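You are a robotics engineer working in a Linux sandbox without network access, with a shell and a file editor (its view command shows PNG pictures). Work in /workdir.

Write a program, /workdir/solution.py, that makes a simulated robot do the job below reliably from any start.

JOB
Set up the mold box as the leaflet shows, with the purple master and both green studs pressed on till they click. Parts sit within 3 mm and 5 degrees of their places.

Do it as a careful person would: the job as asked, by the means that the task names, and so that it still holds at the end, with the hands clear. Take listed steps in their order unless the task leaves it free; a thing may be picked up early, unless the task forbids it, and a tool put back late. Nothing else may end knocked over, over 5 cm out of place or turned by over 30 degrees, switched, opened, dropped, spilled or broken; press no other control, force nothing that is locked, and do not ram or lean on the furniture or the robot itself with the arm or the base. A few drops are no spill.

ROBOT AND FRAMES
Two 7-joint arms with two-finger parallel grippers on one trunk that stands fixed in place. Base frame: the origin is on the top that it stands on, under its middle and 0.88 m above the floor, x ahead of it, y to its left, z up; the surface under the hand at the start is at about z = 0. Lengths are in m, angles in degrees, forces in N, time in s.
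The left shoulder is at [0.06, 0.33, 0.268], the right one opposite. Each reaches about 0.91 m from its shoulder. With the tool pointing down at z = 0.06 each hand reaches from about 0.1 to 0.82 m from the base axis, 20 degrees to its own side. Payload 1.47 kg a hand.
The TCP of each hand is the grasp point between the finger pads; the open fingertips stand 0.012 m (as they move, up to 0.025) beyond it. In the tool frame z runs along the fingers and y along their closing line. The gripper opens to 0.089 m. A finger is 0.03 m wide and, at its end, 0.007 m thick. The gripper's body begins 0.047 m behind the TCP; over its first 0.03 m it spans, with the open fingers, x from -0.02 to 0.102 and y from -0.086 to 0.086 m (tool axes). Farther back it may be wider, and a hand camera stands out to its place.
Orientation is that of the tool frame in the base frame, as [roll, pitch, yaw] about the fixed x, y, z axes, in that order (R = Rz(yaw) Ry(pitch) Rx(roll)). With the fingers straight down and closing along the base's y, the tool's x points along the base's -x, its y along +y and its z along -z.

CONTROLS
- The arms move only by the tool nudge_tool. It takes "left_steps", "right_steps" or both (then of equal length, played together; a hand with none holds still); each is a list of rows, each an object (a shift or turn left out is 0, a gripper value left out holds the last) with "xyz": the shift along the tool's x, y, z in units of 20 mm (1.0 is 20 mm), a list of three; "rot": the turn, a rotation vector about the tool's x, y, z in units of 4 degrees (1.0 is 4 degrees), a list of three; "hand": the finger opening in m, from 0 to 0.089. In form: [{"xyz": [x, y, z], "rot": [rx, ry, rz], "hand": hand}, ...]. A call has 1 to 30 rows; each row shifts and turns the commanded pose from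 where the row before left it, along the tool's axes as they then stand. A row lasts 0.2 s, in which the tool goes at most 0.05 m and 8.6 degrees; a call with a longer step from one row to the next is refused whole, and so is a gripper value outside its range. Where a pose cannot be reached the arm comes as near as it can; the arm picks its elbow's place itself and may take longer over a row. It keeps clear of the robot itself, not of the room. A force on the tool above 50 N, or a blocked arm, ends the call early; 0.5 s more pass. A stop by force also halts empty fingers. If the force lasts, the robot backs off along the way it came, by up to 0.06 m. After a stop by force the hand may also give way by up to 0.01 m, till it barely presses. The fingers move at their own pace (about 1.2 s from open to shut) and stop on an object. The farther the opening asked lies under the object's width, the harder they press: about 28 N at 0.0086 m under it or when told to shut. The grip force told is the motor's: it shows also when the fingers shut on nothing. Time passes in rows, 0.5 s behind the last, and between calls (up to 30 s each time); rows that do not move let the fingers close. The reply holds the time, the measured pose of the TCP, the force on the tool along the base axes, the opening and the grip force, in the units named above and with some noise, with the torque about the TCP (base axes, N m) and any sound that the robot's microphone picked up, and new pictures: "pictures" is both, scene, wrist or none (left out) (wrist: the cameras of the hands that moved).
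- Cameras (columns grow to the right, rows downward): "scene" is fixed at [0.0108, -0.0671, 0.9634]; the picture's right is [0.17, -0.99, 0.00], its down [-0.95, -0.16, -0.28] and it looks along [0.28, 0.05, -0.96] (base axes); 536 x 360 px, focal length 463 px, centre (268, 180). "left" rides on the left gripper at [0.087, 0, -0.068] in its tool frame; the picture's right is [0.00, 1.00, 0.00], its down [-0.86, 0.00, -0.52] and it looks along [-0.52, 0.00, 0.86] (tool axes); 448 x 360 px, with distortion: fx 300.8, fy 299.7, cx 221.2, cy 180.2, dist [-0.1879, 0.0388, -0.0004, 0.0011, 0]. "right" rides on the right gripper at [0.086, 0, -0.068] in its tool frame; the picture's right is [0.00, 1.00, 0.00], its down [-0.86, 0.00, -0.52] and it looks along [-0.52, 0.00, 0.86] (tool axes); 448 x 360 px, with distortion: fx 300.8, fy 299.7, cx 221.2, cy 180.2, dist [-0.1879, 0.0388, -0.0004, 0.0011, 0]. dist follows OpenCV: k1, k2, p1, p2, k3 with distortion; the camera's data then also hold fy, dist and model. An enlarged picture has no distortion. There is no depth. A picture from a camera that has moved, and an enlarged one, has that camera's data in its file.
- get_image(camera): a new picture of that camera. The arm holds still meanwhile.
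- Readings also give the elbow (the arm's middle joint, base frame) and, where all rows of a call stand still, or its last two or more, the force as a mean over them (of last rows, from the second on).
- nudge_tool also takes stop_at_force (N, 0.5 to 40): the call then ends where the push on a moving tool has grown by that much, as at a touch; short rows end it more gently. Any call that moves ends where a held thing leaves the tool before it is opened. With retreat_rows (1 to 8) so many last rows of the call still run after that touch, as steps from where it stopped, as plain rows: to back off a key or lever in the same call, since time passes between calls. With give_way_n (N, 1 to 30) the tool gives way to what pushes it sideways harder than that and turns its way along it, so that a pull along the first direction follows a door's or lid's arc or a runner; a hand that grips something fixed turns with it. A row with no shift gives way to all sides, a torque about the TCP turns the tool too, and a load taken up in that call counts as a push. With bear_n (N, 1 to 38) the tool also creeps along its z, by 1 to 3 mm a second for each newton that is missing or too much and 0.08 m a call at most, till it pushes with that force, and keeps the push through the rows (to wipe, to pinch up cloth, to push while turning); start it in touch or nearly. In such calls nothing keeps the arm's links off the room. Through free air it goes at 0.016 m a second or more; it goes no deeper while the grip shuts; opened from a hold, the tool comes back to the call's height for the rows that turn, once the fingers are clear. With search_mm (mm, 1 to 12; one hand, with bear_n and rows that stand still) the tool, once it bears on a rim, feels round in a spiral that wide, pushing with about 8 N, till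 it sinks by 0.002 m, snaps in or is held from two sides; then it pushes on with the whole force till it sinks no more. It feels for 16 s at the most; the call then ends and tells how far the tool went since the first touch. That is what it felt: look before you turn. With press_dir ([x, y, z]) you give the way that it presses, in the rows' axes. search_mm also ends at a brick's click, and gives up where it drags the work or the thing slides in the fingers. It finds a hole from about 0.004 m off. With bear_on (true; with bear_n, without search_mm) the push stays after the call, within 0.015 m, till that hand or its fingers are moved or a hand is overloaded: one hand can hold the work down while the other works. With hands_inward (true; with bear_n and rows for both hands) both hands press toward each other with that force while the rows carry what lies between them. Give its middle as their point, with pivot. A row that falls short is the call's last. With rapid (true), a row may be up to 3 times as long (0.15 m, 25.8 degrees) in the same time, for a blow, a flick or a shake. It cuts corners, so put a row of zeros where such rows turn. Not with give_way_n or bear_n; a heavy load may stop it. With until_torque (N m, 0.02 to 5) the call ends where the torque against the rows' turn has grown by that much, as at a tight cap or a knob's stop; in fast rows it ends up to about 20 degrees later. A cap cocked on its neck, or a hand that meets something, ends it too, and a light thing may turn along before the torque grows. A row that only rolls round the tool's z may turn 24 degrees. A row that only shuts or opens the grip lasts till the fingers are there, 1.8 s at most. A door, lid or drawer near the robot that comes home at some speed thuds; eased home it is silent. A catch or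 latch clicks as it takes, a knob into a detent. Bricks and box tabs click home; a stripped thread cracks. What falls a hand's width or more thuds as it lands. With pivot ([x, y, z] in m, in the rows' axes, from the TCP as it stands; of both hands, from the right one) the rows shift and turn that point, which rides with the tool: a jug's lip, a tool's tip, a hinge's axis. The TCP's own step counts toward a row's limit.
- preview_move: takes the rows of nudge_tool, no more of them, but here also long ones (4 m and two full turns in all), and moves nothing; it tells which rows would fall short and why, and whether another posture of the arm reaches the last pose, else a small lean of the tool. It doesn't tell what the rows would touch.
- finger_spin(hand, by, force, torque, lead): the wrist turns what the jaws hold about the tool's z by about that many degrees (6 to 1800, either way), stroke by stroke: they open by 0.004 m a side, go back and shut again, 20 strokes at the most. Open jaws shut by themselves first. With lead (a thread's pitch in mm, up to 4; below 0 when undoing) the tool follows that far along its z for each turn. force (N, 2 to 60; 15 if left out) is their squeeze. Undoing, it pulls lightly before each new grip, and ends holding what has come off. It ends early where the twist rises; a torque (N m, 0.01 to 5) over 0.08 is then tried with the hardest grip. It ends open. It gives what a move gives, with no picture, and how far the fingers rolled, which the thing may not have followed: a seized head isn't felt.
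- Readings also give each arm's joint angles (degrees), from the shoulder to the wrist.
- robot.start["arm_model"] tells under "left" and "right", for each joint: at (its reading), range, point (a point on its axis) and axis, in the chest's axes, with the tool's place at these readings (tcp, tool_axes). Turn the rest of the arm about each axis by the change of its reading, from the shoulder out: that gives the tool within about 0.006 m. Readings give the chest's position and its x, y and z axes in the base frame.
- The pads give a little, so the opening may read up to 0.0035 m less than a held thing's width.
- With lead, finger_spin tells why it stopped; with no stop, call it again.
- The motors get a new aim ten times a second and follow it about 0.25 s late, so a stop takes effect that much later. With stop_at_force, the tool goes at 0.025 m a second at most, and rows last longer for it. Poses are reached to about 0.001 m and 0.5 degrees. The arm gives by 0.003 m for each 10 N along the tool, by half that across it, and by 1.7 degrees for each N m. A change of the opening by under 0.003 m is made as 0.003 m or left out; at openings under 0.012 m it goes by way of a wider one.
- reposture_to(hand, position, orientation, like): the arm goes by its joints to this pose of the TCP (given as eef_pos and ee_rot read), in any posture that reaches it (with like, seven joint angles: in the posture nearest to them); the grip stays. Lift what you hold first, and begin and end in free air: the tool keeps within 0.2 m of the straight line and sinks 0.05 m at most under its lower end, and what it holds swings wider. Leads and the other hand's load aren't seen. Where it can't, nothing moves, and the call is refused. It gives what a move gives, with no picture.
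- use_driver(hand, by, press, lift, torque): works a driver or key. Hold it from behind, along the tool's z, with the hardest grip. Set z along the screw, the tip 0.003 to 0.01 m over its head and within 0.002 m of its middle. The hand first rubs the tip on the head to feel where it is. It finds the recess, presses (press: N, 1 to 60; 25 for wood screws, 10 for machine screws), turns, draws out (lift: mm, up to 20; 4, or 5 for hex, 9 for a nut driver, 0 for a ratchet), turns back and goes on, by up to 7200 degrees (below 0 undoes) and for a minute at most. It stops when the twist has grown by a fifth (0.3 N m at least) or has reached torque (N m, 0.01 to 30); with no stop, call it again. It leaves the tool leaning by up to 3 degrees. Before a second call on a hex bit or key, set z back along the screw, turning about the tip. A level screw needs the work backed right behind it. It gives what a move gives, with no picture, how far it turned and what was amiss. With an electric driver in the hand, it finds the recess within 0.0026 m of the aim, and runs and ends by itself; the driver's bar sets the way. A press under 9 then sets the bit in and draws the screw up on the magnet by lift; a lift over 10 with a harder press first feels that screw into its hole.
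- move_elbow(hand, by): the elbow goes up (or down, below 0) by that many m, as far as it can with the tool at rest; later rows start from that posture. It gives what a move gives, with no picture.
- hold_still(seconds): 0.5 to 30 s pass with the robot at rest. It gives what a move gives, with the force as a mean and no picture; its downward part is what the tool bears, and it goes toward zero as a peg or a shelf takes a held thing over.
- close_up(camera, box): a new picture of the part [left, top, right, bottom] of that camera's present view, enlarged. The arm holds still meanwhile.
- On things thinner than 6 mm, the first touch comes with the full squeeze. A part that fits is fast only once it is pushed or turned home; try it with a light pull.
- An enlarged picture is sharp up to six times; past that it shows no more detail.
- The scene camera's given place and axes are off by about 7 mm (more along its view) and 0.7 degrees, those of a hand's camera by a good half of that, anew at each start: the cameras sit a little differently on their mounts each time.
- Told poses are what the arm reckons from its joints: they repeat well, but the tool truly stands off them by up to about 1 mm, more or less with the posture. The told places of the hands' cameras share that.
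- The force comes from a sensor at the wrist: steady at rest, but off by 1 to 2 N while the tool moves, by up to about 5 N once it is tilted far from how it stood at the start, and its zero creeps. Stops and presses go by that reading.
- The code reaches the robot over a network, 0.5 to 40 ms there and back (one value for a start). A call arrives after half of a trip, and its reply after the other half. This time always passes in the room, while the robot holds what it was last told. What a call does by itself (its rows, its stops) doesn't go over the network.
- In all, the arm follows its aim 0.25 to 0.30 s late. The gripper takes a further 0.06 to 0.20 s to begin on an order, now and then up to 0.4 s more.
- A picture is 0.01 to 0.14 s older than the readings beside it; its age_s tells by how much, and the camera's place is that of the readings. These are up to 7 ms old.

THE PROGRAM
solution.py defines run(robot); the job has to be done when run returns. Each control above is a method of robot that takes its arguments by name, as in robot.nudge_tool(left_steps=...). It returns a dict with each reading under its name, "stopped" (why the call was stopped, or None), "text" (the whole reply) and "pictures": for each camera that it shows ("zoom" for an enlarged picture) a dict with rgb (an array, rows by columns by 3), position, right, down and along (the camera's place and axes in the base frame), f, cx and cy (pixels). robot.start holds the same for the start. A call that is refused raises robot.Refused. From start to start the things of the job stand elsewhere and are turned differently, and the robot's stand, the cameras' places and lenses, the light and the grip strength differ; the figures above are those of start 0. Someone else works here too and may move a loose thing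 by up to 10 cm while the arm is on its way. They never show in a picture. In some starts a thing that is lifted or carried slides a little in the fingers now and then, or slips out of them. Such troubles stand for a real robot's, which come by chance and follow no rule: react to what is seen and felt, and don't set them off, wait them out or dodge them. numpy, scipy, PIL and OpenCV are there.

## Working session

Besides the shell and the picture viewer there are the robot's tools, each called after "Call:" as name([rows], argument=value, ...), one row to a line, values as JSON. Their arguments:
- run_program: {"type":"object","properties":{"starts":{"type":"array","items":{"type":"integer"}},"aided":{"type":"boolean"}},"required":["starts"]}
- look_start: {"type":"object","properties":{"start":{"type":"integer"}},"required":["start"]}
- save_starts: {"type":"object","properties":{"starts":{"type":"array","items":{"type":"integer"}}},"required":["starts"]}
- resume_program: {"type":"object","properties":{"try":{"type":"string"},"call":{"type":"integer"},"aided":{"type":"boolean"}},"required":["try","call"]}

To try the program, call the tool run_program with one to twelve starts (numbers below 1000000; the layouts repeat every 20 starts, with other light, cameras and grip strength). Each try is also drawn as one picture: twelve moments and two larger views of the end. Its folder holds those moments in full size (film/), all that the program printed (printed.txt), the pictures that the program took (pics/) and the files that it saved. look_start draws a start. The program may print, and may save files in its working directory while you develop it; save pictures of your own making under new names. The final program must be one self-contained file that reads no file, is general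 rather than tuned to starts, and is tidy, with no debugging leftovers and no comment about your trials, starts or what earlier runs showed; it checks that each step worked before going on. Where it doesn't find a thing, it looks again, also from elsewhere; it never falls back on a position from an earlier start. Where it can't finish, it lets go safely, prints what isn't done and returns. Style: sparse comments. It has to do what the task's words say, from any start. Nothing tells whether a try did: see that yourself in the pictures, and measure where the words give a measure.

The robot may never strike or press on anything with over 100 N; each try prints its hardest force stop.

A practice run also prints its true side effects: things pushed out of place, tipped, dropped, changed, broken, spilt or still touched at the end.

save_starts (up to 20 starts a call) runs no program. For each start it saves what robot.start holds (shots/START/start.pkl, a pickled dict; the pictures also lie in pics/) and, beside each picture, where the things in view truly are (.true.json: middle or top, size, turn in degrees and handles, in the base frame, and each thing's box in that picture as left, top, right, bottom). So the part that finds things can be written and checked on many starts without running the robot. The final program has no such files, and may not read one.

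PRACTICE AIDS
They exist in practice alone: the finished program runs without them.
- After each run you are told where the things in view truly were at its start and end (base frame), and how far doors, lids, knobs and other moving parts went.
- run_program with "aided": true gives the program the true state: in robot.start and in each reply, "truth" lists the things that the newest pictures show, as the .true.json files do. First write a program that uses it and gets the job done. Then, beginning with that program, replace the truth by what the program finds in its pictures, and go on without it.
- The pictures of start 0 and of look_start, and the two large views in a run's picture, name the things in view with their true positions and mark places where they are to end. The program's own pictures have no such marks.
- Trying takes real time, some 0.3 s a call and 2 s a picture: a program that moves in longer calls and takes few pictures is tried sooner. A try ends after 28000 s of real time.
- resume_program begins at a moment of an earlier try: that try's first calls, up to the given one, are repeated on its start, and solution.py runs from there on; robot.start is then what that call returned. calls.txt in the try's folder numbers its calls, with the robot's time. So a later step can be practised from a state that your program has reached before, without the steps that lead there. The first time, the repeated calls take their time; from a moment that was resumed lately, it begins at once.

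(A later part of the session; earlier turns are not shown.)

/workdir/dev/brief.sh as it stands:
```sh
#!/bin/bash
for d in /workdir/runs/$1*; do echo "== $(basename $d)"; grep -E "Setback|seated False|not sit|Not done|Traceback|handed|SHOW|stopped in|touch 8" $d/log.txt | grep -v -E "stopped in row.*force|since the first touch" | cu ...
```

Call:
run_program(starts=[112,116,117,118,119,124,125,126])

```text
start 112: the program ran to its end; ended at 697 s after 480 calls; force stops 0; side effects: none; picture: runs/036_start112/film.png
truly, at the start (base frame, m): grooved base middle [0.269, -0.043, 0.022], turned -85.0 degrees; blue wall middle [0.213, 0.208, 0.036], turned 5.0 degrees; orange wall middle [0.284, -0.238, 0.036], turned 5.0 degrees; blue wall middle [0.218, 0.148, 0.036], turned 5.0 degrees; orange wall middle [0.289, -0.297, 0.036], turned 5.0 degrees; paperweight master middle [0.182, -0.241, 0.023], turned 43.0 degrees; locating stud middle [0.276, 0.079, 0.016], turned 78.0 degrees; locating stud middle [0.281, -0.268, 0.016], turned -19.0 degrees; mold box leaflet middle [0.504, -0.115, 0.133], turned -92.0 degrees; ultraviolet lamp middle [0.418, -0.47, 0.048], turned -90.0 degrees; paint shaker rubber cup middle [0.453, 0.18, 0.082], slid to -0.0 (shut 0.0, open 0.004); ultraviolet lamp start button middle [0.368, -0.535, 0.1], slid to -0.0 (shut 0.0, open 0.003); paint shaker cord middle [0.627, 0.117, 0.062]; ultraviolet lamp tray middle [0.375, -0.47, 0.019], slid to 0.0 (shut 0.0, open 0.13); paint shaker middle [0.453, 0.18, 0.035], turned -90.0 degrees; mold making board middle [0.254, -0.045, 0.01], turned -85.0 degrees
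truly, at the end (base frame, m): grooved base middle [0.266, -0.044, 0.022], turned -85.0 degrees; blue wall middle [0.306, -0.041, 0.048], turned -85.0 degrees; orange wall middle [0.27, -0.084, 0.048], turned 5.0 degrees; blue wall middle [0.227, -0.048, 0.048], turned -85.0 degrees; orange wall middle [0.263, -0.004, 0.048], turned 5.0 degrees; paperweight master middle [0.266, -0.044, 0.041], turned 74.0 degrees; locating stud middle [0.239, -0.021, 0.036], turned 96.0 degrees; locating stud middle [0.294, -0.067, 0.036], turned -82.0 degrees; ink bottle middle [0.567, -0.302, 0.578], turned -100.0 degrees; ink bottle middle [0.569, -0.353, 0.578], turned -58.0 degrees; ink bottle middle [0.568, -0.4, 0.578], turned -110.0 degrees; ink bottle middle [0.565, -0.447, 0.578], turned -108.0 degrees; ink bottle middle [0.567, -0.495, 0.578], turned -112.0 degrees; ink bottle middle [0.567, -0.543, 0.578], turned -91.0 degrees
truly, parts that move: paint shaker rubber cup slides from 0 (shut) to 4 (open) mm: -0 at the start, -0 to -0 on the way, -0 at the end; ultraviolet lamp start button slides from 0 (shut) to 3 (open) mm: -0 at the start, -0 to -0 on the way, -0 at the end; ultraviolet lamp tray slides from 0 (shut) to 130 (open) mm: 0 at the start, 0 to 0 on the way, 0 at the end; resin stirrer power switch turns from 0 (shut) to 40 (open) degrees: -0 at the start, -0 to -0 on the way, -0 at the end; resin stirrer paddle turns from 0 (shut) to 360 (open) degrees: 0 at the start, 0 to 0 on the way, 0 at the end
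The mold box is set up.
END calls 480 views 100 cpu 27

start 116: the program ran to its end; ended at 402 s after 273 calls; force stops 0; side effects: none; picture: runs/036_start116/film.png
truly, at the start (base frame, m): grooved base middle [0.168, 0.1, 0.022], turned -86.0 degrees; blue wall middle [0.215, 0.345, 0.036], turned 0.0 degrees; orange wall middle [0.249, -0.105, 0.036], turned 0.0 degrees; blue wall middle [0.215, 0.285, 0.036], turned 0.0 degrees; orange wall middle [0.249, -0.165, 0.036], turned 0.0 degrees; paperweight master middle [0.257, -0.03, 0.023], turned 97.0 degrees; locating stud middle [0.269, 0.23, 0.016], turned -63.0 degrees; locating stud middle [0.229, 0.39, 0.007], turned 168.0 degrees; paint shaker plug middle [0.623, 0.25, 0.24], turned -90.0 degrees; paint shaker rubber cup middle [0.403, 0.33, 0.082], slid to -0.0 (shut 0.0, open 0.004); mold box leaflet middle [0.46, 0.041, 0.133], turned -90.0 degrees; paint shaker middle [0.403, 0.33, 0.035], turned -90.0 degrees; resin stirrer plug middle [0.623, 0.45, 0.24], turned -90.0 degrees; paint shaker cord middle [0.577, 0.267, 0.062]; resin stirrer head middle [0.347, 0.55, 0.299], slid to 0.0 (shut 0.0, open 0.11); ultraviolet lamp middle [0.368, -0.32, 0.048], turned -90.0 degrees
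truly, at the end (base frame, m): grooved base middle [0.186, 0.101, 0.022], turned -86.0 degrees; blue wall middle [0.216, 0.345, 0.036], turned 0.0 degrees; orange wall middle [0.249, -0.105, 0.036], turned 0.0 degrees; blue wall middle [0.216, 0.285, 0.036], turned 0.0 degrees; orange wall middle [0.249, -0.165, 0.036], turned 0.0 degrees; paperweight master middle [0.186, 0.101, 0.041], turned 135.0 degrees; locating stud middle [0.159, 0.125, 0.036], turned -61.0 degrees; locating stud middle [0.222, 0.448, 0.007], turned 122.0 degrees; ink bottle middle [0.517, -0.345, 0.578], turned -112.0 degrees; ink bottle middle [0.515, -0.297, 0.578], turned -108.0 degrees; ink bottle middle [0.516, -0.393, 0.578], turned -91.0 degrees; ink bottle middle [0.518, -0.25, 0.578], turned -110.0 degrees; ink bottle middle [0.519, -0.204, 0.578], turned -58.0 degrees; ink bottle middle [0.517, -0.152, 0.578], turned -100.0 degrees
truly, parts that move: paint shaker rubber cup slides from 0 (shut) to 4 (open) mm: -0 at the start, -0 to -0 on the way, -0 at the end; resin stirrer head slides from 0 (shut) to 110 (open) mm: 0 at the start, 0 to 0 on the way, 0 at the end; resin stirrer paddle turns from 0 (shut) to 360 (open) degrees: 0 at the start, 0 to 0 on the way, 0 at the end; ultraviolet lamp start button slides from 0 (shut) to 3 (open) mm: -0 at the start, -0 to -0 on the way, -0 at the end; ultraviolet lamp tray slides from 0 (shut) to 130 (open) mm: 0 at the start, 0 to 0 on the way, 0 at the end; resin stirrer power switch turns from 0 (shut) to 40 (open) degrees: -0 at the start, -0 to -0 on the way, 0 at the end; resin bench first stack first drawer slides from 0 (shut) to 380 (open) mm: 0 at the start, 0 to 0 on the way, 0 at the end
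Not done, as too many setbacks. Not in place: stud, blue wall, blue wall, orange wall, orange wall.
END calls 273 views 69 cpu 32

start 117: the program ran to its end; ended at 638 s after 442 calls; force stops 0; side effects: none; picture: runs/036_start117/film.png
truly, at the start (base frame, m): grooved base middle [0.274, 0.112, 0.022], turned -92.0 degrees; blue wall middle [0.248, 0.368, 0.036], turned -2.0 degrees; orange wall middle [0.266, -0.083, 0.036], turned -2.0 degrees; blue wall middle [0.246, 0.308, 0.036], turned -2.0 degrees; orange wall middle [0.264, -0.143, 0.036], turned -2.0 degrees; paperweight master middle [0.314, -0.045, 0.023], turned 6.0 degrees; locating stud middle [0.209, 0.215, 0.016], turned 75.0 degrees; locating stud middle [0.292, 0.001, 0.016], turned -25.0 degrees; paint shaker rubber cup middle [0.453, 0.33, 0.082], slid to -0.0 (shut 0.0, open 0.004); paint shaker plug middle [0.673, 0.25, 0.24], turned -90.0 degrees; mold box leaflet middle [0.525, 0.045, 0.133], turned -89.0 degrees; paint shaker middle [0.453, 0.33, 0.035], turned -90.0 degrees; paint shaker cord middle [0.627, 0.267, 0.062]; resin stirrer head middle [0.397, 0.55, 0.299], slid to 0.0 (shut 0.0, open 0.11); ultraviolet lamp middle [0.418, -0.32, 0.048], turned -90.0 degrees; resin stirrer plug middle [0.673, 0.45, 0.24], turned -90.0 degrees
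truly, at the end (base frame, m): grooved base middle [0.274, 0.113, 0.022], turned -92.0 degrees; blue wall middle [0.314, 0.112, 0.048], turned -92.0 degrees; orange wall middle [0.273, 0.073, 0.048], turned -2.0 degrees; blue wall middle [0.234, 0.114, 0.048], turned 88.0 degrees; orange wall middle [0.275, 0.153, 0.048], turned -2.0 degrees; paperweight master middle [0.274, 0.113, 0.041], turned 50.0 degrees; locating stud middle [0.299, 0.086, 0.036], turned -140.0 degrees; locating stud middle [0.25, 0.139, 0.036], turned -69.0 degrees; ink bottle middle [0.565, -0.297, 0.578], turned -108.0 degrees; ink bottle middle [0.567, -0.345, 0.578], turned -112.0 degrees; ink bottle middle [0.566, -0.393, 0.578], turned -91.0 degrees; ink bottle middle [0.568, -0.25, 0.578], turned -110.0 degrees; ink bottle middle [0.569, -0.204, 0.578], turned -58.0 degrees; ink bottle middle [0.567, -0.152, 0.578], turned -100.0 degrees
truly, parts that move: paint shaker rubber cup slides from 0 (shut) to 4 (open) mm: -0 at the start, -0 to -0 on the way, -0 at the end; resin stirrer head slides from 0 (shut) to 110 (open) mm: 0 at the start, 0 to 0 on the way, 0 at the end; ultraviolet lamp start button slides from 0 (shut) to 3 (open) mm: -0 at the start, -0 to -0 on the way, -0 at the end; ultraviolet lamp tray slides from 0 (shut) to 130 (open) mm: 0 at the start, 0 to 0 on the way, 0 at the end; resin stirrer paddle turns from 0 (shut) to 360 (open) degrees: 0 at the start, 0 to 0 on the way, 0 at the end; resin stirrer power switch turns from 0 (shut) to 40 (open) degrees: -0 at the start, -0 to -0 on the way, -0 at the end; resin bench first stack first drawer slides from 0 (shut) to 380 (open) mm: 0 at the start, 0 to 0 on the way, 0 at the end; resin bench first stack second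 drawer slides from 0 (shut) to 380 (open) mm: 0 at the start, 0 to 0 on the way, 0 at the end
The mold box is set up.
END calls 442 views 79 cpu 21

start 118: the program ran to its end; ended at 467 s after 331 calls; force stops 0; side effects: none; picture: runs/036_start118/film.png
truly, at the start (base frame, m): grooved base middle [0.31, 0.018, 0.022], turned 17.0 degrees; blue wall middle [0.265, 0.245, 0.036], turned 0.0 degrees; orange wall middle [0.299, -0.205, 0.036], turned 0.0 degrees; blue wall middle [0.265, 0.185, 0.036], turned 0.0 degrees; orange wall middle [0.299, -0.265, 0.036], turned 0.0 degrees; paperweight master middle [0.188, -0.2, 0.023], turned -56.0 degrees; locating stud middle [0.232, -0.148, 0.016], turned 65.0 degrees; paint shaker rubber cup middle [0.453, 0.23, 0.082], slid to -0.0 (shut 0.0, open 0.004); paint shaker plug middle [0.673, 0.15, 0.24], turned -90.0 degrees; mold box leaflet middle [0.505, -0.07, 0.133], turned -90.0 degrees; paint shaker middle [0.453, 0.23, 0.035], turned -90.0 degrees; ultraviolet lamp middle [0.418, -0.42, 0.048], turned -90.0 degrees; ultraviolet lamp start button middle [0.368, -0.485, 0.1], slid to -0.0 (shut 0.0, open 0.003); mold making board middle [0.285, -0.01, 0.01], turned -90.0 degrees; resin stirrer head middle [0.396, 0.45, 0.299], slid to 0.0 (shut 0.0, open 0.11); paint shaker cord middle [0.627, 0.167, 0.062]
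truly, at the end (base frame, m): grooved base middle [0.31, 0.018, 0.022], turned 17.0 degrees; blue wall middle [0.322, -0.02, 0.048], turned 17.0 degrees; orange wall middle [0.272, 0.007, 0.048], turned -73.0 degrees; blue wall middle [0.298, 0.056, 0.048], turned 17.0 degrees; orange wall middle [0.348, 0.03, 0.048], turned -73.0 degrees; paperweight master middle [0.31, 0.018, 0.041], turned -12.0 degrees; locating stud middle [0.293, -0.014, 0.036], turned 49.0 degrees; locating stud middle [0.327, 0.05, 0.036], turned -127.0 degrees; ink bottle middle [0.568, -0.35, 0.578], turned -110.0 degrees; ink bottle middle [0.569, -0.304, 0.578], turned -58.0 degrees; ink bottle middle [0.565, -0.397, 0.578], turned -108.0 degrees; ink bottle middle [0.567, -0.252, 0.578], turned -100.0 degrees; ink bottle middle [0.567, -0.445, 0.578], turned -112.0 degrees; ink bottle middle [0.566, -0.493, 0.578], turned -91.0 degrees; resin stirrer head middle [0.396, 0.45, 0.299], slid to 0.0 (shut 0.0, open 0.11)
truly, parts that move: paint shaker rubber cup slides from 0 (shut) to 4 (open) mm: -0 at the start, -0 to -0 on the way, -0 at the end; ultraviolet lamp start button slides from 0 (shut) to 3 (open) mm: -0 at the start, -0 to -0 on the way, -0 at the end; resin stirrer head slides from 0 (shut) to 110 (open) mm: 0 at the start, 0 to 0 on the way, 0 at the end; resin stirrer paddle turns from 0 (shut) to 360 (open) degrees: 0 at the start, 0 to 0 on the way, 0 at the end; ultraviolet lamp tray slides from 0 (shut) to 130 (open) mm: 0 at the start, 0 to 0 on the way, 0 at the end; resin stirrer power switch turns from 0 (shut) to 40 (open) degrees: -0 at the start, -0 to -0 on the way, -0 at the end
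The mold box is set up.
END calls 331 views 63 cpu 16

start 119: the program ran to its end; ended at 607 s after 393 calls; force stops 1, the hardest at 50 N; side effects: none; picture: runs/036_start119/film.png
truly, at the start (base frame, m): grooved base middle [0.229, 0.046, 0.022], turned -109.0 degrees; blue wall middle [0.215, 0.295, 0.036], turned 0.0 degrees; orange wall middle [0.249, -0.155, 0.036], turned 0.0 degrees; blue wall middle [0.215, 0.235, 0.036], turned 0.0 degrees; orange wall middle [0.249, -0.215, 0.036], turned 0.0 degrees; paperweight master middle [0.191, -0.104, 0.023], turned 111.0 degrees; locating stud middle [0.203, 0.212, 0.016], turned -104.0 degrees; locating stud middle [0.343, -0.113, 0.007], turned 25.0 degrees; paint shaker plug middle [0.623, 0.2, 0.24], turned -90.0 degrees; mold box leaflet middle [0.455, -0.02, 0.133], turned -90.0 degrees; paint shaker rubber cup middle [0.403, 0.28, 0.082], slid to -0.0 (shut 0.0, open 0.004); paint shaker middle [0.403, 0.28, 0.035], turned -90.0 degrees; paint shaker cord middle [0.577, 0.217, 0.062]; mold making board middle [0.235, 0.04, 0.01], turned -90.0 degrees; ultraviolet lamp middle [0.368, -0.37, 0.048], turned -90.0 degrees; resin stirrer plug middle [0.623, 0.4, 0.24], turned -90.0 degrees
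truly, at the end (base frame, m): grooved base middle [0.229, 0.046, 0.022], turned -109.0 degrees; blue wall middle [0.215, 0.295, 0.036], turned 0.0 degrees; orange wall middle [0.249, -0.155, 0.036], turned 0.0 degrees; blue wall middle [0.215, 0.235, 0.036], turned 0.0 degrees; orange wall middle [0.249, -0.215, 0.036], turned 0.0 degrees; paperweight master middle [0.229, 0.046, 0.041], turned 154.0 degrees; locating stud middle [0.214, 0.078, 0.036], turned -39.0 degrees; locating stud middle [0.35, -0.091, 0.007], turned -84.0 degrees; ink bottle middle [0.515, -0.347, 0.578], turned -108.0 degrees; ink bottle middle [0.518, -0.3, 0.578], turned -110.0 degrees; ink bottle middle [0.517, -0.395, 0.578], turned -112.0 degrees; ink bottle middle [0.519, -0.254, 0.578], turned -58.0 degrees; ink bottle middle [0.516, -0.443, 0.578], turned -91.0 degrees; ink bottle middle [0.517, -0.202, 0.578], turned -100.0 degrees; resin stirrer head middle [0.346, 0.5, 0.299], slid to 0.0 (shut 0.0, open 0.11)
truly, parts that move: paint shaker rubber cup slides from 0 (shut) to 4 (open) mm: -0 at the start, -0 to -0 on the way, -0 at the end; resin stirrer head slides from 0 (shut) to 110 (open) mm: 0 at the start, 0 to 0 on the way, 0 at the end; ultraviolet lamp tray slides from 0 (shut) to 130 (open) mm: 0 at the start, 0 to 0 on the way, 0 at the end; ultraviolet lamp start button slides from 0 (shut) to 3 (open) mm: -0 at the start, -0 to -0 on the way, -0 at the end; resin stirrer paddle turns from 0 (shut) to 360 (open) degrees: 0 at the start, 0 to 0 on the way, 0 at the end; resin stirrer power switch turns from 0 (shut) to 40 (open) degrees: -0 at the start, -0 to -0 on the way, -0 at the end
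Not done, as too many setbacks. Not in place: stud, blue wall, blue wall, orange wall, orange wall.
END calls 393 views 73 cpu 45

start 124: the program ran to its end; ended at 615 s after 430 calls; force stops 1, the hardest at 50 N; side effects: none; picture: runs/036_start124/film.png
truly, at the start (base frame, m): grooved base middle [0.145, -0.1, 0.022], turned -9.0 degrees; blue wall middle [0.215, 0.245, 0.036], turned 0.0 degrees; orange wall middle [0.249, -0.205, 0.036], turned 0.0 degrees; blue wall middle [0.215, 0.185, 0.036], turned 0.0 degrees; orange wall middle [0.249, -0.265, 0.036], turned 0.0 degrees; paperweight master middle [0.126, 0.047, 0.02], turned 34.0 degrees; locating stud middle [0.26, -0.173, 0.016], turned 124.0 degrees; locating stud middle [0.329, -0.148, 0.016], turned 125.0 degrees; mold box leaflet middle [0.486, -0.079, 0.133], turned -90.0 degrees; ultraviolet lamp start button middle [0.318, -0.485, 0.1], slid to -0.0 (shut 0.0, open 0.003); ultraviolet lamp plug middle [0.622, -0.52, 0.24], turned -90.0 degrees; ultraviolet lamp middle [0.368, -0.42, 0.048], turned -90.0 degrees; paint shaker cord middle [0.577, 0.167, 0.062]; mold making board middle [0.235, -0.01, 0.01], turned -90.0 degrees; paint shaker rubber cup middle [0.403, 0.23, 0.082], slid to -0.0 (shut 0.0, open 0.004); ultraviolet lamp tray middle [0.325, -0.42, 0.019], slid to 0.0 (shut 0.0, open 0.13)
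truly, at the end (base frame, m): grooved base middle [0.185, -0.101, 0.022], turned -13.0 degrees; blue wall middle [0.194, -0.062, 0.048], turned -13.0 degrees; orange wall middle [0.224, -0.11, 0.048], turned 77.0 degrees; blue wall middle [0.176, -0.14, 0.048], turned -13.0 degrees; orange wall middle [0.146, -0.092, 0.048], turned 77.0 degrees; paperweight master middle [0.185, -0.101, 0.041], turned 20.0 degrees; locating stud middle [0.155, -0.12, 0.036], turned 56.0 degrees; locating stud middle [0.216, -0.082, 0.036], turned 75.0 degrees; ink bottle middle [0.518, -0.35, 0.578], turned -110.0 degrees; ink bottle middle [0.519, -0.304, 0.578], turned -58.0 degrees; ink bottle middle [0.515, -0.397, 0.578], turned -108.0 degrees; ink bottle middle [0.517, -0.252, 0.578], turned -100.0 degrees; ink bottle middle [0.517, -0.445, 0.578], turned -112.0 degrees; ink bottle middle [0.516, -0.493, 0.578], turned -91.0 degrees
truly, parts that move: ultraviolet lamp start button slides from 0 (shut) to 3 (open) mm: -0 at the start, -0 to -0 on the way, -0 at the end; paint shaker rubber cup slides from 0 (shut) to 4 (open) mm: -0 at the start, -0 to -0 on the way, -0 at the end; ultraviolet lamp tray slides from 0 (shut) to 130 (open) mm: 0 at the start, 0 to 0 on the way, 0 at the end; resin stirrer power switch turns from 0 (shut) to 40 (open) degrees: -0 at the start, -0 to -0 on the way, -0 at the end; resin stirrer paddle turns from 0 (shut) to 360 (open) degrees: 0 at the start, 0 to 0 on the way, 0 at the end
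The mold box is set up.
END calls 430 views 78 cpu 28

start 125: the program ran to its end; ended at 659 s after 436 calls; force stops 0; side effects: none; picture: runs/036_start125/film.png
truly, at the start (base frame, m): grooved base middle [0.291, 0.111, 0.022], turned -90.0 degrees; blue wall middle [0.255, 0.366, 0.036], turned 0.0 degrees; orange wall middle [0.291, -0.084, 0.036], turned 0.0 degrees; blue wall middle [0.255, 0.306, 0.036], turned 0.0 degrees; orange wall middle [0.291, -0.144, 0.036], turned 0.0 degrees; paperweight master middle [0.217, -0.022, 0.023], turned 140.0 degrees; locating stud middle [0.334, -0.047, 0.016], turned 105.0 degrees; locating stud middle [0.268, 0.276, 0.016], turned -41.0 degrees; paint shaker plug middle [0.673, 0.25, 0.24], turned -90.0 degrees; paint shaker rubber cup middle [0.453, 0.33, 0.082], slid to -0.0 (shut 0.0, open 0.004); ultraviolet lamp middle [0.418, -0.32, 0.048], turned -90.0 degrees; ultraviolet lamp start button middle [0.368, -0.385, 0.1], slid to -0.0 (shut 0.0, open 0.003); mold box leaflet middle [0.512, 0.037, 0.133], turned -89.0 degrees; paint shaker middle [0.453, 0.33, 0.035], turned -90.0 degrees; paint shaker cord middle [0.627, 0.267, 0.062]; ultraviolet lamp tray middle [0.375, -0.32, 0.019], slid to 0.0 (shut 0.0, open 0.13)
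truly, at the end (base frame, m): grooved base middle [0.292, 0.111, 0.022], turned -90.0 degrees; blue wall middle [0.332, 0.111, 0.048], turned -90.0 degrees; orange wall middle [0.292, 0.071, 0.048], turned -180.0 degrees; blue wall middle [0.252, 0.111, 0.048], turned 90.0 degrees; orange wall middle [0.292, 0.151, 0.048], turned 0.0 degrees; paperweight master middle [0.292, 0.111, 0.041], turned 154.0 degrees; locating stud middle [0.266, 0.136, 0.036], turned -69.0 degrees; locating stud middle [0.317, 0.085, 0.036], turned 178.0 degrees; ink bottle middle [0.567, -0.345, 0.578], turned -112.0 degrees; ink bottle middle [0.565, -0.297, 0.578], turned -108.0 degrees; ink bottle middle [0.566, -0.393, 0.578], turned -91.0 degrees; ink bottle middle [0.568, -0.25, 0.578], turned -110.0 degrees; ink bottle middle [0.569, -0.204, 0.578], turned -58.0 degrees; ink bottle middle [0.567, -0.152, 0.578], turned -100.0 degrees
truly, parts that move: paint shaker rubber cup slides from 0 (shut) to 4 (open) mm: -0 at the start, -0 to -0 on the way, -0 at the end; ultraviolet lamp start button slides from 0 (shut) to 3 (open) mm: -0 at the start, -0 to -0 on the way, -0 at the end; ultraviolet lamp tray slides from 0 (shut) to 130 (open) mm: 0 at the start, 0 to 0 on the way, 0 at the end; resin stirrer head slides from 0 (shut) to 110 (open) mm: 0 at the start, 0 to 0 on the way, 0 at the end; resin stirrer paddle turns from 0 (shut) to 360 (open) degrees: 0 at the start, 0 to 0 on the way, 0 at the end; resin stirrer power switch turns from 0 (shut) to 40 (open) degrees: -0 at the start, -0 to -0 on the way, -0 at the end
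The mold box is set up.
END calls 436 views 78 cpu 23

start 126: the program ran to its end; ended at 478 s after 331 calls; force stops 0; side effects: none; picture: runs/036_start126/film.png
truly, at the start (base frame, m): grooved base middle [0.28, 0.032, 0.022], turned 2.0 degrees; blue wall middle [0.253, 0.257, 0.036], turned -1.0 degrees; orange wall middle [0.283, -0.193, 0.036], turned -1.0 degrees; blue wall middle [0.253, 0.197, 0.036], turned -1.0 degrees; orange wall middle [0.282, -0.253, 0.036], turned -1.0 degrees; paperweight master middle [0.323, -0.118, 0.023], turned 147.0 degrees; locating stud middle [0.358, 0.178, 0.016], turned 147.0 degrees; locating stud middle [0.291, 0.17, 0.016], turned -81.0 degrees; paint shaker rubber cup middle [0.453, 0.23, 0.082], slid to -0.0 (shut 0.0, open 0.004); paint shaker plug middle [0.673, 0.15, 0.24], turned -90.0 degrees; paint shaker middle [0.453, 0.23, 0.035], turned -90.0 degrees; paint shaker cord middle [0.627, 0.167, 0.062]; mold box leaflet middle [0.509, -0.081, 0.133], turned -91.0 degrees; ultraviolet lamp middle [0.418, -0.42, 0.048], turned -90.0 degrees; resin stirrer plug middle [0.673, 0.35, 0.24], turned -90.0 degrees; ultraviolet lamp start button middle [0.368, -0.485, 0.1], slid to -0.0 (shut 0.0, open 0.003)
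truly, at the end (base frame, m): grooved base middle [0.278, 0.03, 0.022], turned 2.0 degrees; blue wall middle [0.279, -0.01, 0.048], turned 2.0 degrees; orange wall middle [0.238, 0.029, 0.048], turned 92.0 degrees; blue wall middle [0.276, 0.07, 0.048], turned 2.0 degrees; orange wall middle [0.318, 0.032, 0.048], turned -88.0 degrees; paperweight master middle [0.278, 0.03, 0.041], turned 177.0 degrees; locating stud middle [0.253, 0.004, 0.036], turned -104.0 degrees; locating stud middle [0.302, 0.057, 0.036], turned -128.0 degrees; ink bottle middle [0.568, -0.35, 0.578], turned -110.0 degrees; ink bottle middle [0.569, -0.304, 0.578], turned -58.0 degrees; ink bottle middle [0.565, -0.397, 0.578], turned -108.0 degrees; ink bottle middle [0.567, -0.252, 0.578], turned -100.0 degrees; ink bottle middle [0.567, -0.445, 0.578], turned -112.0 degrees; ink bottle middle [0.566, -0.493, 0.578], turned -91.0 degrees; resin stirrer head middle [0.396, 0.45, 0.299], slid to 0.0 (shut 0.0, open 0.11)
truly, parts that move: paint shaker rubber cup slides from 0 (shut) to 4 (open) mm: -0 at the start, -0 to -0 on the way, -0 at the end; ultraviolet lamp start button slides from 0 (shut) to 3 (open) mm: -0 at the start, -0 to -0 on the way, -0 at the end; resin stirrer paddle turns from 0 (shut) to 360 (open) degrees: 0 at the start, 0 to 0 on the way, 0 at the end; resin stirrer power switch turns from 0 (shut) to 40 (open) degrees: -0 at the start, -0 to -0 on the way, -0 at the end; ultraviolet lamp tray slides from 0 (shut) to 130 (open) mm: 0 at the start, 0 to 0 on the way, 0 at the end; resin stirrer head slides from 0 (shut) to 110 (open) mm: 0 at the start, 0 to 0 on the way, 0 at the end
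The mold box is set up.
END calls 331 views 63 cpu 15
```

```bash
cd /workdir/dev; ./brief.sh 036; echo; grep -n "" ../runs/036_start116/log.txt | sed -n '1,200p' | cut -c1-220 | tail -90
```

```text
== 036_start112
Setback: the orange wall slipped out of the fingers
  seated False drift 0.0 [2] orange [ 0.2691 -0.0836  0.0473] tilt 0 az -175 | no truth
Setback: the orange wall does not stand on the board
  handed over #408 left 0.0061
      #434 nudge_tool ['stopped in row 8 (left hand): the held thing left the tool; the commanded pose is now the measured one']
Setback: the orange wall slipped out of the fingers
   refused 0 picks 12 wall-touches 5
== 036_start116
Setback: the base did not come along
Setback: the fingers missed the master
Setback: the master is not where it was
Setback: the left arm did not get there: None
      #206 nudge_tool ['stopped in row 8 (right hand): the held thing left the tool; the commanded pose is now the measured one']
Setback: the stud slipped out of the fingers
Setback: the stud is not where it was
Setback: the stud is not where it was
Setback: the stud is not where it was
Setback: the left arm did not get there: None
Setback: the stud is not where it was
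Setback: the stud is not where it was
Setback: no free way for the left arm
Setback: no free way for the left arm
Not done, as too many setbacks. Not in place: stud, blue wall, blue wall, orange wall, orange wall.
   refused 0 picks 3 wall-touches 0
== 036_start117
      #71 nudge_tool ['stopped in row 7 (right hand): the held thing left the tool; the commanded pose is now the measured one']
Setback: the master slipped out of the fingers
Setback: the stud slipped out of the fingers
      #389 nudge_tool ['stopped in row 6 (right hand): the held thing left the tool; the commanded pose is now the measured one']
Setback: the orange wall slipped out of the fingers
   refused 0 picks 11 wall-touches 4
== 036_start118
   refused 1 picks 10 wall-touches 4
== 036_start119
Setback: the fingers missed the master
Setback: the fingers missed the stud
Setback: the fingers missed the stud
Setback: the fingers missed the stud
Setback: the fingers missed the stud
Setback: the fingers missed the stud
Setback: the fingers missed the stud
Setback: the fingers missed the stud
Setback: the fingers missed the stud
Setback: the fingers missed the stud
Setback: the fingers missed the stud
Not done, as too many setbacks. Not in place: stud, blue wall, blue wall, orange wall, orange wall.
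   refused 0 picks 3 wall-touches 0
== 036_start124
Setback: the left arm did not get there: stopped (left hand): the force on the tool passed its limit at 50 N (the readings are from after the stop); t
Setback: the left arm did not get there: stopped (left hand): the arm was blocked; the commanded pose is now the measured one
      #302 nudge_tool ['the left forearm leant on something, up to 108 N', 'hardest press of base, trunk or arm so far: 95 N', 'stopped in row 1 (left
Setback: the left hand was stopped: stopped in row 1 (left hand): the arm was blocked (forearm on something outside); the commanded pose is now the me
   refused 0 picks 13 wall-touches 4
== 036_start125
      #288 nudge_tool ['stopped in row 9 (right hand): the held thing left the tool; the commanded pose is now the measured one']
Setback: the orange wall slipped out of the fingers
Setback: the orange wall slipped out of the fingers
  handed over #355 left 0.006
   refused 2 picks 12 wall-touches 4
== 036_start126
   refused 0 picks 10 wall-touches 4

1:STEP #0 find_board ['master'] t=0 cpu=0
2:STEP #12 calibrate ['master'] t=23 cpu=1
3:calibrated left [-0.2 -2.7  1.5] [-0.03  0.09  0.32] 0.09 [4, 4, 4, 4, 4, 4] no truth
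4:STEP #28 calibrate ['master'] t=50 cpu=2
5:calibrated right [-0.2 -2.9 -3.9] [ 0.19  0.02 -0.  ] 0.16 [4, 4, 4, 4, 4, 4] no truth
6:STEP #47 find_parts ['master'] t=74 cpu=3
7:survey board [0.237 0.089] 0.0 base [0.1684 0.0996 0.027 ] [('master', 'ruth'), ('orange', 'ruth'), ('orange', 'ruth'), ('stud', 'ruth'), ('stud', 'ruth'), ('blue', 'ruth'), ('blue', 'ruth')]
8:STEP #54 advance ['master'] t=84 cpu=3
9:  base True [0.1682 0.1003 0.0268] -175.8 0.04 [4] no truth
10:      #62 touch 15 at [-14.5   0.1  -0.1]
11:  base True [0.172  0.1004 0.027 ] -175.6 0.03 [4] no truth
12:Setback: the base did not come along
13:  base True [0.1719 0.1005 0.0269] -175.6 0.03 [4] no truth
14:  base True [0.1867 0.1015 0.0271] -175.5 0.04 [4] no truth
15:    shade 1.00
16:    shade 1.03
17:  inspect 0.13 left master [ 0.2583 -0.0293  0.023 ] tilt 0 az -176 | no truth
18:  refine 0.14 n48 master [ 0.2582 -0.0291  0.023 ] tilt 0 az -176 | no truth
19:Setback: the fingers missed the master
20:Setback: the master is not where it was
21:    shade 0.97
22:    shade 1.01
23:  inspect 0.19 left master [ 0.183  -0.0543  0.023 ] tilt 0 az 131 | no truth
24:  refine 0.18 n48 master [ 0.1828 -0.0546  0.023 ] tilt 0 az 131 | no truth
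25:  picked #115 left head -120 w 0.038 in_hand [-0.0002 -0.      0.0224] q [ 47.  -5.  25. 139.   3.  46. -50.]
26:  base True [0.186  0.1023 0.027 ] -175.6 0.05 [3] no truth
27:  HELD master not in view 0.038
28:      #121 touch 5 at [ 0.2 -0.3  5.3]
29:  let go #121 [0.1862 0.1018 0.0647] part [0.1862 0.102  0.0423] head -90 q [ 43. -24.  22. 170.  16.  34. -40.]
30:      #125 touch 4 at [-0.2 -0.4  5.2]
31:      #126 touch 20 at [ 0.  -0.8 30. ]
32:      #127 nudge_tool ['heard: snap']
33:      #127 touch 38 at [ 0.5 -1.  28.5]
34:  base True [0.1868 0.1015 0.0269] -175.5 0.04 [3] no truth
35:STEP #129 advance ['stud'] t=181 cpu=7
36:  inspect 0.04 left stud [0.2695 0.2292 0.016 ] tilt 90 az -28 | no truth
37:  refine 0.02 n48 stud [0.2694 0.2289 0.016 ] tilt 90 az -28 | no truth
38:  picked #142 left head -28 w 0.0136 in_hand [-0.0055 -0.      0.0206] q [ 23. -41.   4. 170.   3.  51.  -5.]
39:      #148 touch 2.5 at [ 0.2 -0.1 31. ]
40:  let go #148 [0.1948 0.088  0.0771] part [0.1855 0.104  0.0665] head 120 q [  19.   58.   49.  102.  -19.  115. -151.]
41:    shade 1.16
42:    shade 1.05
43:  inspect 0.04 left stud [0.1878 0.1013 0.064 ] tilt 0 az -81 | no truth
44:  refine 0.03 n48 stud [0.1879 0.1011 0.064 ] tilt 0 az -81 | no truth
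45:  picked #165 left head -30 w 0.014 in_hand [ 0.0033 -0.      0.0184] q [  7. -56.  57. 163.  49.  67.  -7.]
46:  base True [0.1868 0.1014 0.0272] -175.5 0.03 [4] no truth
47:  HELD stud not in view 0.014
48:      #171 touch 5 at [ 0.  -0.1  9.6]
49:      #172 touch 9 at [-0.1 -0.3  9.4]
50:      #173 nudge_tool ['the left tool went since the first touch: [-0.0006, 0.0007, -0.0056]', 'heard: snap', 'stopped in row 3 (left hand): it sank and bears again, or is held from two sides; the commanded pose is no
51:  let go #173 [0.1568 0.1267 0.0543] part [0.1593 0.1245 0.0359] head -40 q [ 39. -34.  36. 176.  33.  37.   3.]
52:  base True [0.1869 0.1017 0.0268] -175.6 0.04 [4] no truth
53:STEP #176 advance ['stud'] t=242 cpu=9
54:Setback: the left arm did not get there: None
55:  inspect 0.25 left stud [0.2295 0.3904 0.007 ] tilt 90 az 76 | no truth
56:  refine 0.02 n48 stud [0.2295 0.3897 0.007 ] tilt 90 az 78 | no truth
57:      #206 nudge_tool ['stopped in row 8 (right hand): the held thing left the tool; the commanded pose is now the measured one']
58:Setback: the stud slipped out of the fingers
59:Setback: the stud is not where it was
60:Setback: the stud is not where it was
61:Setback: the stud is not where it was
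62:Setback: the left arm did not get there: None
63:Setback: the stud is not where it was
64:Setback: the stud is not where it was
65:Setback: no free way for the left arm
66:Setback: no free way for the left arm
67:Not done, as too many setbacks. Not in place: stud, blue wall, blue wall, orange wall, orange wall.
68:END calls 273 views 69 cpu 32
```

```bash
cd /workdir/dev; cut -c1-200 ../runs/036_start119/log.txt | tail -130
```

```text
STEP #0 find_board ['master'] t=0 cpu=0
STEP #15 calibrate ['master'] t=30 cpu=1
calibrated left [ 0.8 -1.2 -2.5] [ 0.32 -0.1   0.05] 0.12 [4, 4, 4, 4, 4, 4] no truth
STEP #32 calibrate ['master'] t=59 cpu=2
calibrated right [ 2.8 -1.1 -4.7] [-0.38  0.48 -0.14] 0.10 [4, 4, 4, 4, 4, 4] no truth
STEP #48 find_parts ['master'] t=82 cpu=3
survey board [0.237 0.041] 0.0 base [0.229  0.0458 0.027 ] [('master', 'ruth'), ('stud', 'ruth'), ('orange', 'ruth'), ('orange', 'ruth'), ('stud', 'ruth'), ('blue', 'ruth'), ('blue', 'ruth')]
STEP #55 advance ['master'] t=92 cpu=3
    shade 0.97
    shade 0.97
  inspect 0.09 right master [ 0.1913 -0.1039  0.023 ] tilt 0 az -110 | no truth
  refine 0.15 n48 master [ 0.1913 -0.1039  0.023 ] tilt 0 az -110 | no truth
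Setback: the fingers missed the master
    shade 0.99
    shade 0.99
  inspect 0.18 right master [ 0.2732 -0.0981  0.023 ] tilt 0 az 97 | no truth
  refine 0.21 n48 master [ 0.2735 -0.0982  0.023 ] tilt 0 az 97 | no truth
  picked #92 right head 105 w 0.0379 in_hand [ 0.0001 -0.      0.0232] q [ 23. -25.  25. 155.  14.  48. -68.]
  base True [0.229  0.0459 0.027 ] 161.3 0.03 [3] no truth
  HELD master not in view 0.0379
      #98 touch 5 at [ 0.  -0.3 10.1]
      #99 touch 9 at [-0.2 -0.1  5.4]
  let go #99 [0.229  0.0457 0.0656] part [0.2289 0.0457 0.0424] head 150 q [ 32.   7.  33. 140.  -7.  34. -79.]
      #103 touch 4 at [ 0.1 -0.2  5. ]
      #104 touch 20 at [ 0.4  0.3 30. ]
      #105 nudge_tool ['heard: snap']
      #105 touch 38 at [ 0.3 -0.1 28.9]
  base True [0.2292 0.0463 0.027 ] 161.3 0.02 [3] no truth
STEP #107 advance ['stud'] t=166 cpu=6
  inspect 0.52 right stud [0.2013 0.2118 0.016 ] tilt 90 az -95 | no truth
  refine 0.16 n48 stud [0.2012 0.2115 0.016 ] tilt 90 az -95 | no truth
  picked #123 right head -95 w 0.0136 in_hand [-0.0081  0.      0.0216] q [  31.   33.   52.  104.  -30.   58. -170.]
      #129 touch 2.5 at [-0.1  0.6 30.1]
  let go #129 [0.237  0.0332 0.079 ] part [0.2276 0.0494 0.0655] head 120 q [ -25.   35.   56.  146.   73.   49. -160.]
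    shade 1.09
    shade 1.08
  inspect 0.05 left stud [0.229  0.0466 0.064 ] tilt 0 az 7 | no truth
  refine 0.08 n48 stud [0.2293 0.0466 0.064 ] tilt 0 az 7 | no truth
  picked #149 left head -60 w 0.0136 in_hand [ 0.0028 -0.      0.0192] q [ 26. -21.  34. 154.  17.  45. -14.]
  base True [0.2292 0.0459 0.0273] 161.3 0.02 [4] no truth
  HELD stud not in view 0.0136
      #155 touch 5 at [ 0.3 -0.2  7.4]
  let go #155 [0.2126 0.0799 0.0589] part [0.2138 0.0774 0.0397] head -64 q [ 28. -16.  35. 164.  18.  31. -18.]
      #159 touch 4 at [ 0.9 -0.2  4.7]
      #160 touch 20 at [ 0.8 -0.8 29.9]
      #161 nudge_tool ['heard: snap']
      #161 touch 38 at [ 1.2 -1.2 28.9]
  base True [0.2293 0.0457 0.0271] 161.3 0.02 [4] no truth
STEP #163 advance ['stud'] t=247 cpu=9
  inspect 0.52 right stud [ 0.3434 -0.1133  0.007 ] tilt 90 az 116 | no truth
  refine 0.22 n48 stud [ 0.3429 -0.113   0.007 ] tilt 90 az 116 | no truth
Setback: the fingers missed the stud
  inspect 0.23 right stud [ 0.3434 -0.1133  0.007 ] tilt 90 az 116 | no truth
  refine 0.28 n48 stud [ 0.3433 -0.1137  0.007 ] tilt 90 az 118 | no truth
Setback: the fingers missed the stud
  inspect 0.07 right stud [ 0.3451 -0.1125  0.007 ] tilt 90 az 118 | no truth
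  refine 0.02 n48 stud [ 0.3452 -0.1124  0.007 ] tilt 90 az 118 | no truth
Setback: the fingers missed the stud
  inspect 0.08 right stud [ 0.3456 -0.1127  0.007 ] tilt 90 az 125 | no truth
  refine 0.02 n48 stud [ 0.3459 -0.1127  0.007 ] tilt 90 az 124 | no truth
Setback: the fingers missed the stud
  inspect 0.03 right stud [ 0.3477 -0.1108  0.007 ] tilt 90 az 137 | no truth
  refine 0.04 n48 stud [ 0.3477 -0.1109  0.007 ] tilt 90 az 137 | no truth
Setback: the fingers missed the stud
  inspect 0.04 right stud [ 0.346  -0.1136  0.007 ] tilt 90 az 152 | no truth
  refine 0.03 n48 stud [ 0.346  -0.1141  0.007 ] tilt 90 az 152 | no truth
Setback: the fingers missed the stud
  inspect 0.21 right stud [ 0.3485 -0.1085  0.007 ] tilt 90 az 160 | no truth
  refine 0.04 n48 stud [ 0.3484 -0.1083  0.007 ] tilt 90 az 159 | no truth
Setback: the fingers missed the stud
  inspect 0.08 right stud [ 0.3492 -0.1063  0.007 ] tilt 90 az 167 | no truth
  refine 0.02 n48 stud [ 0.3493 -0.1063  0.007 ] tilt 90 az 166 | no truth
Setback: the fingers missed the stud
  inspect 0.05 right stud [ 0.3501 -0.1048  0.007 ] tilt 90 az 173 | no truth
  refine 0.01 n48 stud [ 0.3501 -0.1048  0.007 ] tilt 90 az 173 | no truth
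Setback: the fingers missed the stud
  inspect 0.21 right stud [ 0.3502 -0.0963  0.007 ] tilt 90 az 180 | no truth
  refine 0.01 n48 stud [ 0.3503 -0.0965  0.007 ] tilt 90 az 180 | no truth
      #388 nudge_tool ['stopped in row 1 (right hand): the force on the tool passed its limit at 50 N (the readings are from after the stop); the commanded pose is now the measured one']
Setback: the fingers missed the stud
Not done, as too many setbacks. Not in place: stud, blue wall, blue wall, orange wall, orange wall.
END calls 393 views 73 cpu 45
```

```bash
cd /workdir/dev; grep -n -B14 -A8 "did not get there" ../runs/036_start124/log.txt | cut -c1-420 | head -70; echo; awk '$1>=286 && $1<=312' ../runs/036_start124/moves.txt | cut -c1-260
```

```text
1-STEP #0 find_board ['master'] t=0 cpu=0
2-      #6 reposture_to ['the left wrist leant on something, up to 11 N', 'stopped (left hand): the force on the tool passed its limit at 50 N (the readings are from after the stop); the commanded pose is now the measured one']
3:Setback: the left arm did not get there: stopped (left hand): the force on the tool passed its limit at 50 N (the readings are from after the stop); the commanded pose is now the measured one
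4-      #7 reposture_to ['the left wrist leant on something, up to 75 N', 'hardest press of base, trunk or arm so far: 48 N', 'stopped (left hand): the arm was blocked; the commanded pose is now the measured one']
5:Setback: the left arm did not get there: stopped (left hand): the arm was blocked; the commanded pose is now the measured one
6-      #8 reposture_to ['the left wrist leant on something, up to 6 N', 'hardest press of base, trunk or arm so far: 48 N']
7-      #9 reposture_to ['hardest press of base, trunk or arm so far: 48 N']
8-      #10 reposture_to ['hardest press of base, trunk or arm so far: 48 N']
9-      #11 reposture_to ['hardest press of base, trunk or arm so far: 48 N']
10-      #13 reposture_to ['hardest press of base, trunk or arm so far: 48 N']
11-      #15 reposture_to ['hardest press of base, trunk or arm so far: 48 N']
12-      #16 reposture_to ['hardest press of base, trunk or arm so far: 48 N']
13-      #17 reposture_to ['hardest press of base, trunk or arm so far: 48 N']

286 nudge_tool right [0.2188, -0.0799, 0.0832] [179.9, -0.1, 32.1] [0.5, -34.9, 63.0, 159.8, 44.0, 47.1, -6.8] [0.2, 0.3, -0.2] 0.0 (1, None) None
287 nudge_tool right [0.2193, -0.0788, 0.0706] [179.9, -0.1, 32.1] [-1.4, -31.8, 66.0, 160.2, 44.4, 43.3, -6.7] [0.1, -0.1, 1.0] 0.0 (9, 4) stopped in row 8 (right hand): the force on the tool changed
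288 nudge_tool right [0.2197, -0.079, 0.0694] [179.9, 0.0, 32.1] [-1.5, -31.4, 66.2, 160.2, 44.2, 42.9, -6.5] [-1.1, -1.0, 2.5] 0.0 (30, 20) stopped in row 10 (right hand): the force on the tool change
289 nudge_tool right [0.219, -0.0794, 0.114] [180.0, -0.1, 32.2] [3.6, -39.8, 56.6, 158.0, 41.0, 54.4, -5.9] [0.1, 0.1, 0.1] 0.0 (4, None) None
291 reposture_to right [0.327, -0.0629, 0.4319] [161.2, -6.9, 105.4] [2.3, -39.6, 27.9, 118.9, 20.3, 77.2, -77.8] [-0.2, 0.6, 0.2] 0.0 [2.0, -40.0, 28.0, 119.0, 20.0, 77.0, -78.0] None
292 reposture_to right [0.2889, -0.3308, 0.698] [157.0, 33.8, 142.8] [1.1, -40.2, -0.3, 80.2, -0.6, 99.8, -149.4] [0.2, -0.5, -0.2] 0.0 [0.0, -40.0, 0.0, 80.0, 0.0, 100.0, -150.0] None
293 reposture_to left [0.2556, 0.1399, 0.4517] [-162.9, 7.8, -134.0] [0.4, -56.3, 21.2, 122.7, 19.0, 91.8, -115.7] [-0.1, 0.2, 0.0] 0.0299 [-4.0, -58.0, 22.0, 122.0, 21.0, 93.0, -118.0] None
294 reposture_to left [0.2147, 0.185, 0.1642] [-179.9, -0.1, -89.5] [-11.0, -77.5, 46.3, 164.8, 45.0, 88.1, -89.5] [-0.2, 0.4, 0.0] 0.0299 [-8.0, -75.0, 45.0, 165.0, 43.0, 86.0, -88.0] None
296 reposture_to left [0.2148, 0.1845, 0.1589] [-179.8, -0.1, -180.0] [9.2, -62.2, 32.8, 167.7, 30.3, 72.8, -163.9] [-0.4, 0.6, -0.2] 0.0299 [5.0, -65.0, 36.0, 167.0, 33.0, 75.0, -167.0] None
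298 nudge_tool left [0.2148, 0.1846, 0.1588] [-179.8, -0.1, -180.0] [9.2, -62.2, 32.8, 167.7, 30.3, 72.8, -163.9] [-0.3, 0.5, 0.0] 0.0239 (1, None) None
300 nudge_tool left [0.2146, 0.1848, 0.1486] [-179.9, -0.2, -180.0] [9.8, -61.3, 33.8, 169.0, 31.3, 70.7, -163.8] [-0.5, 0.6, -0.5] 0.0239 (1, None) None
301 nudge_tool left [0.2147, 0.1849, 0.104] [-179.9, -0.2, -180.0] [11.5, -55.3, 39.4, 174.0, 37.2, 60.2, -164.2] [-0.2, 0.3, 0.0] 0.0239 (10, 5) None
302 nudge_tool left [0.2181, 0.1861, 0.1051] [-179.9, 0.0, -179.5] [46.5, -46.9, -5.5, 175.7, -5.1, 51.1, -133.7] [-0.3, 0.4, -0.1] 0.0239 (8, 5) stopped in row 1 (left hand): the arm was blocked (forearm o
303 nudge_tool left [0.2176, 0.1864, 0.1155] [-179.8, 0.1, -179.5] [46.6, -49.1, -5.5, 174.8, -4.9, 54.1, -133.6] [-0.3, 0.5, -0.3] 0.0239 (1, None) None
304 reposture_to left [0.3363, 0.196, 0.3215] [-171.5, 10.7, -167.4] [32.3, -46.1, -4.5, 143.1, -4.1, 69.4, -138.4] [0.0, 0.4, 0.1] 0.0239 [31.0, -46.0, -4.0, 143.0, -3.0, 69.0, -139.0] None
305 reposture_to left [0.3616, 0.2667, 0.5295] [-164.0, 21.4, -155.3] [17.5, -42.8, -2.8, 111.2, -2.6, 85.0, -143.7] [-0.1, 0.3, 0.6] 0.0239 [16.0, -43.0, -2.0, 112.0, -2.0, 85.0, -145.0] None
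306 reposture_to left [0.2892, 0.3298, 0.6989] [-157.1, 33.7, -142.9] [1.2, -39.8, -0.2, 79.7, -0.7, 100.2, -149.3] [0.1, 0.3, 0.4] 0.0239 [0.0, -40.0, 0.0, 80.0, 0.0, 100.0, -150.0] None
307 reposture_to right [0.3465, -0.1757, 0.4789] [171.2, 6.4, 168.6] [8.3, -31.9, 10.2, 106.2, 10.1, 95.2, -150.0] [-0.3, 0.2, 0.4] 0.0 [9.0, -32.0, 10.0, 106.0, 10.0, 95.0, -150.0] None
308 reposture_to right [0.2371, -0.1011, 0.2611] [-180.0, -24.2, 179.8] [18.7, -22.8, 17.8, 131.9, 20.1, 90.7, -149.3] [-0.1, 0.7, -1.0] 0.0 [16.0, -23.0, 20.0, 132.0, 21.0, 91.0, -150.0] None
310 reposture_to right [0.2715, 0.0189, 0.2178] [-168.0, -1.3, 133.6] [29.1, -2.2, 27.1, 119.3, 5.0, 74.2, -79.4] [0.1, -0.3, -1.0] 0.0 [33.0, -2.0, 24.0, 119.0, 5.0, 74.0, -79.0] None
311 reposture_to right [0.2147, 0.1849, 0.1653] [179.9, -0.1, 90.1] [45.6, 18.6, 30.7, 106.8, -11.2, 57.5, -9.1] [0.0, 0.1, -0.2] 0.0 [47.0, 18.0, 29.0, 107.0, -11.0, 57.0, -10.0] None
```

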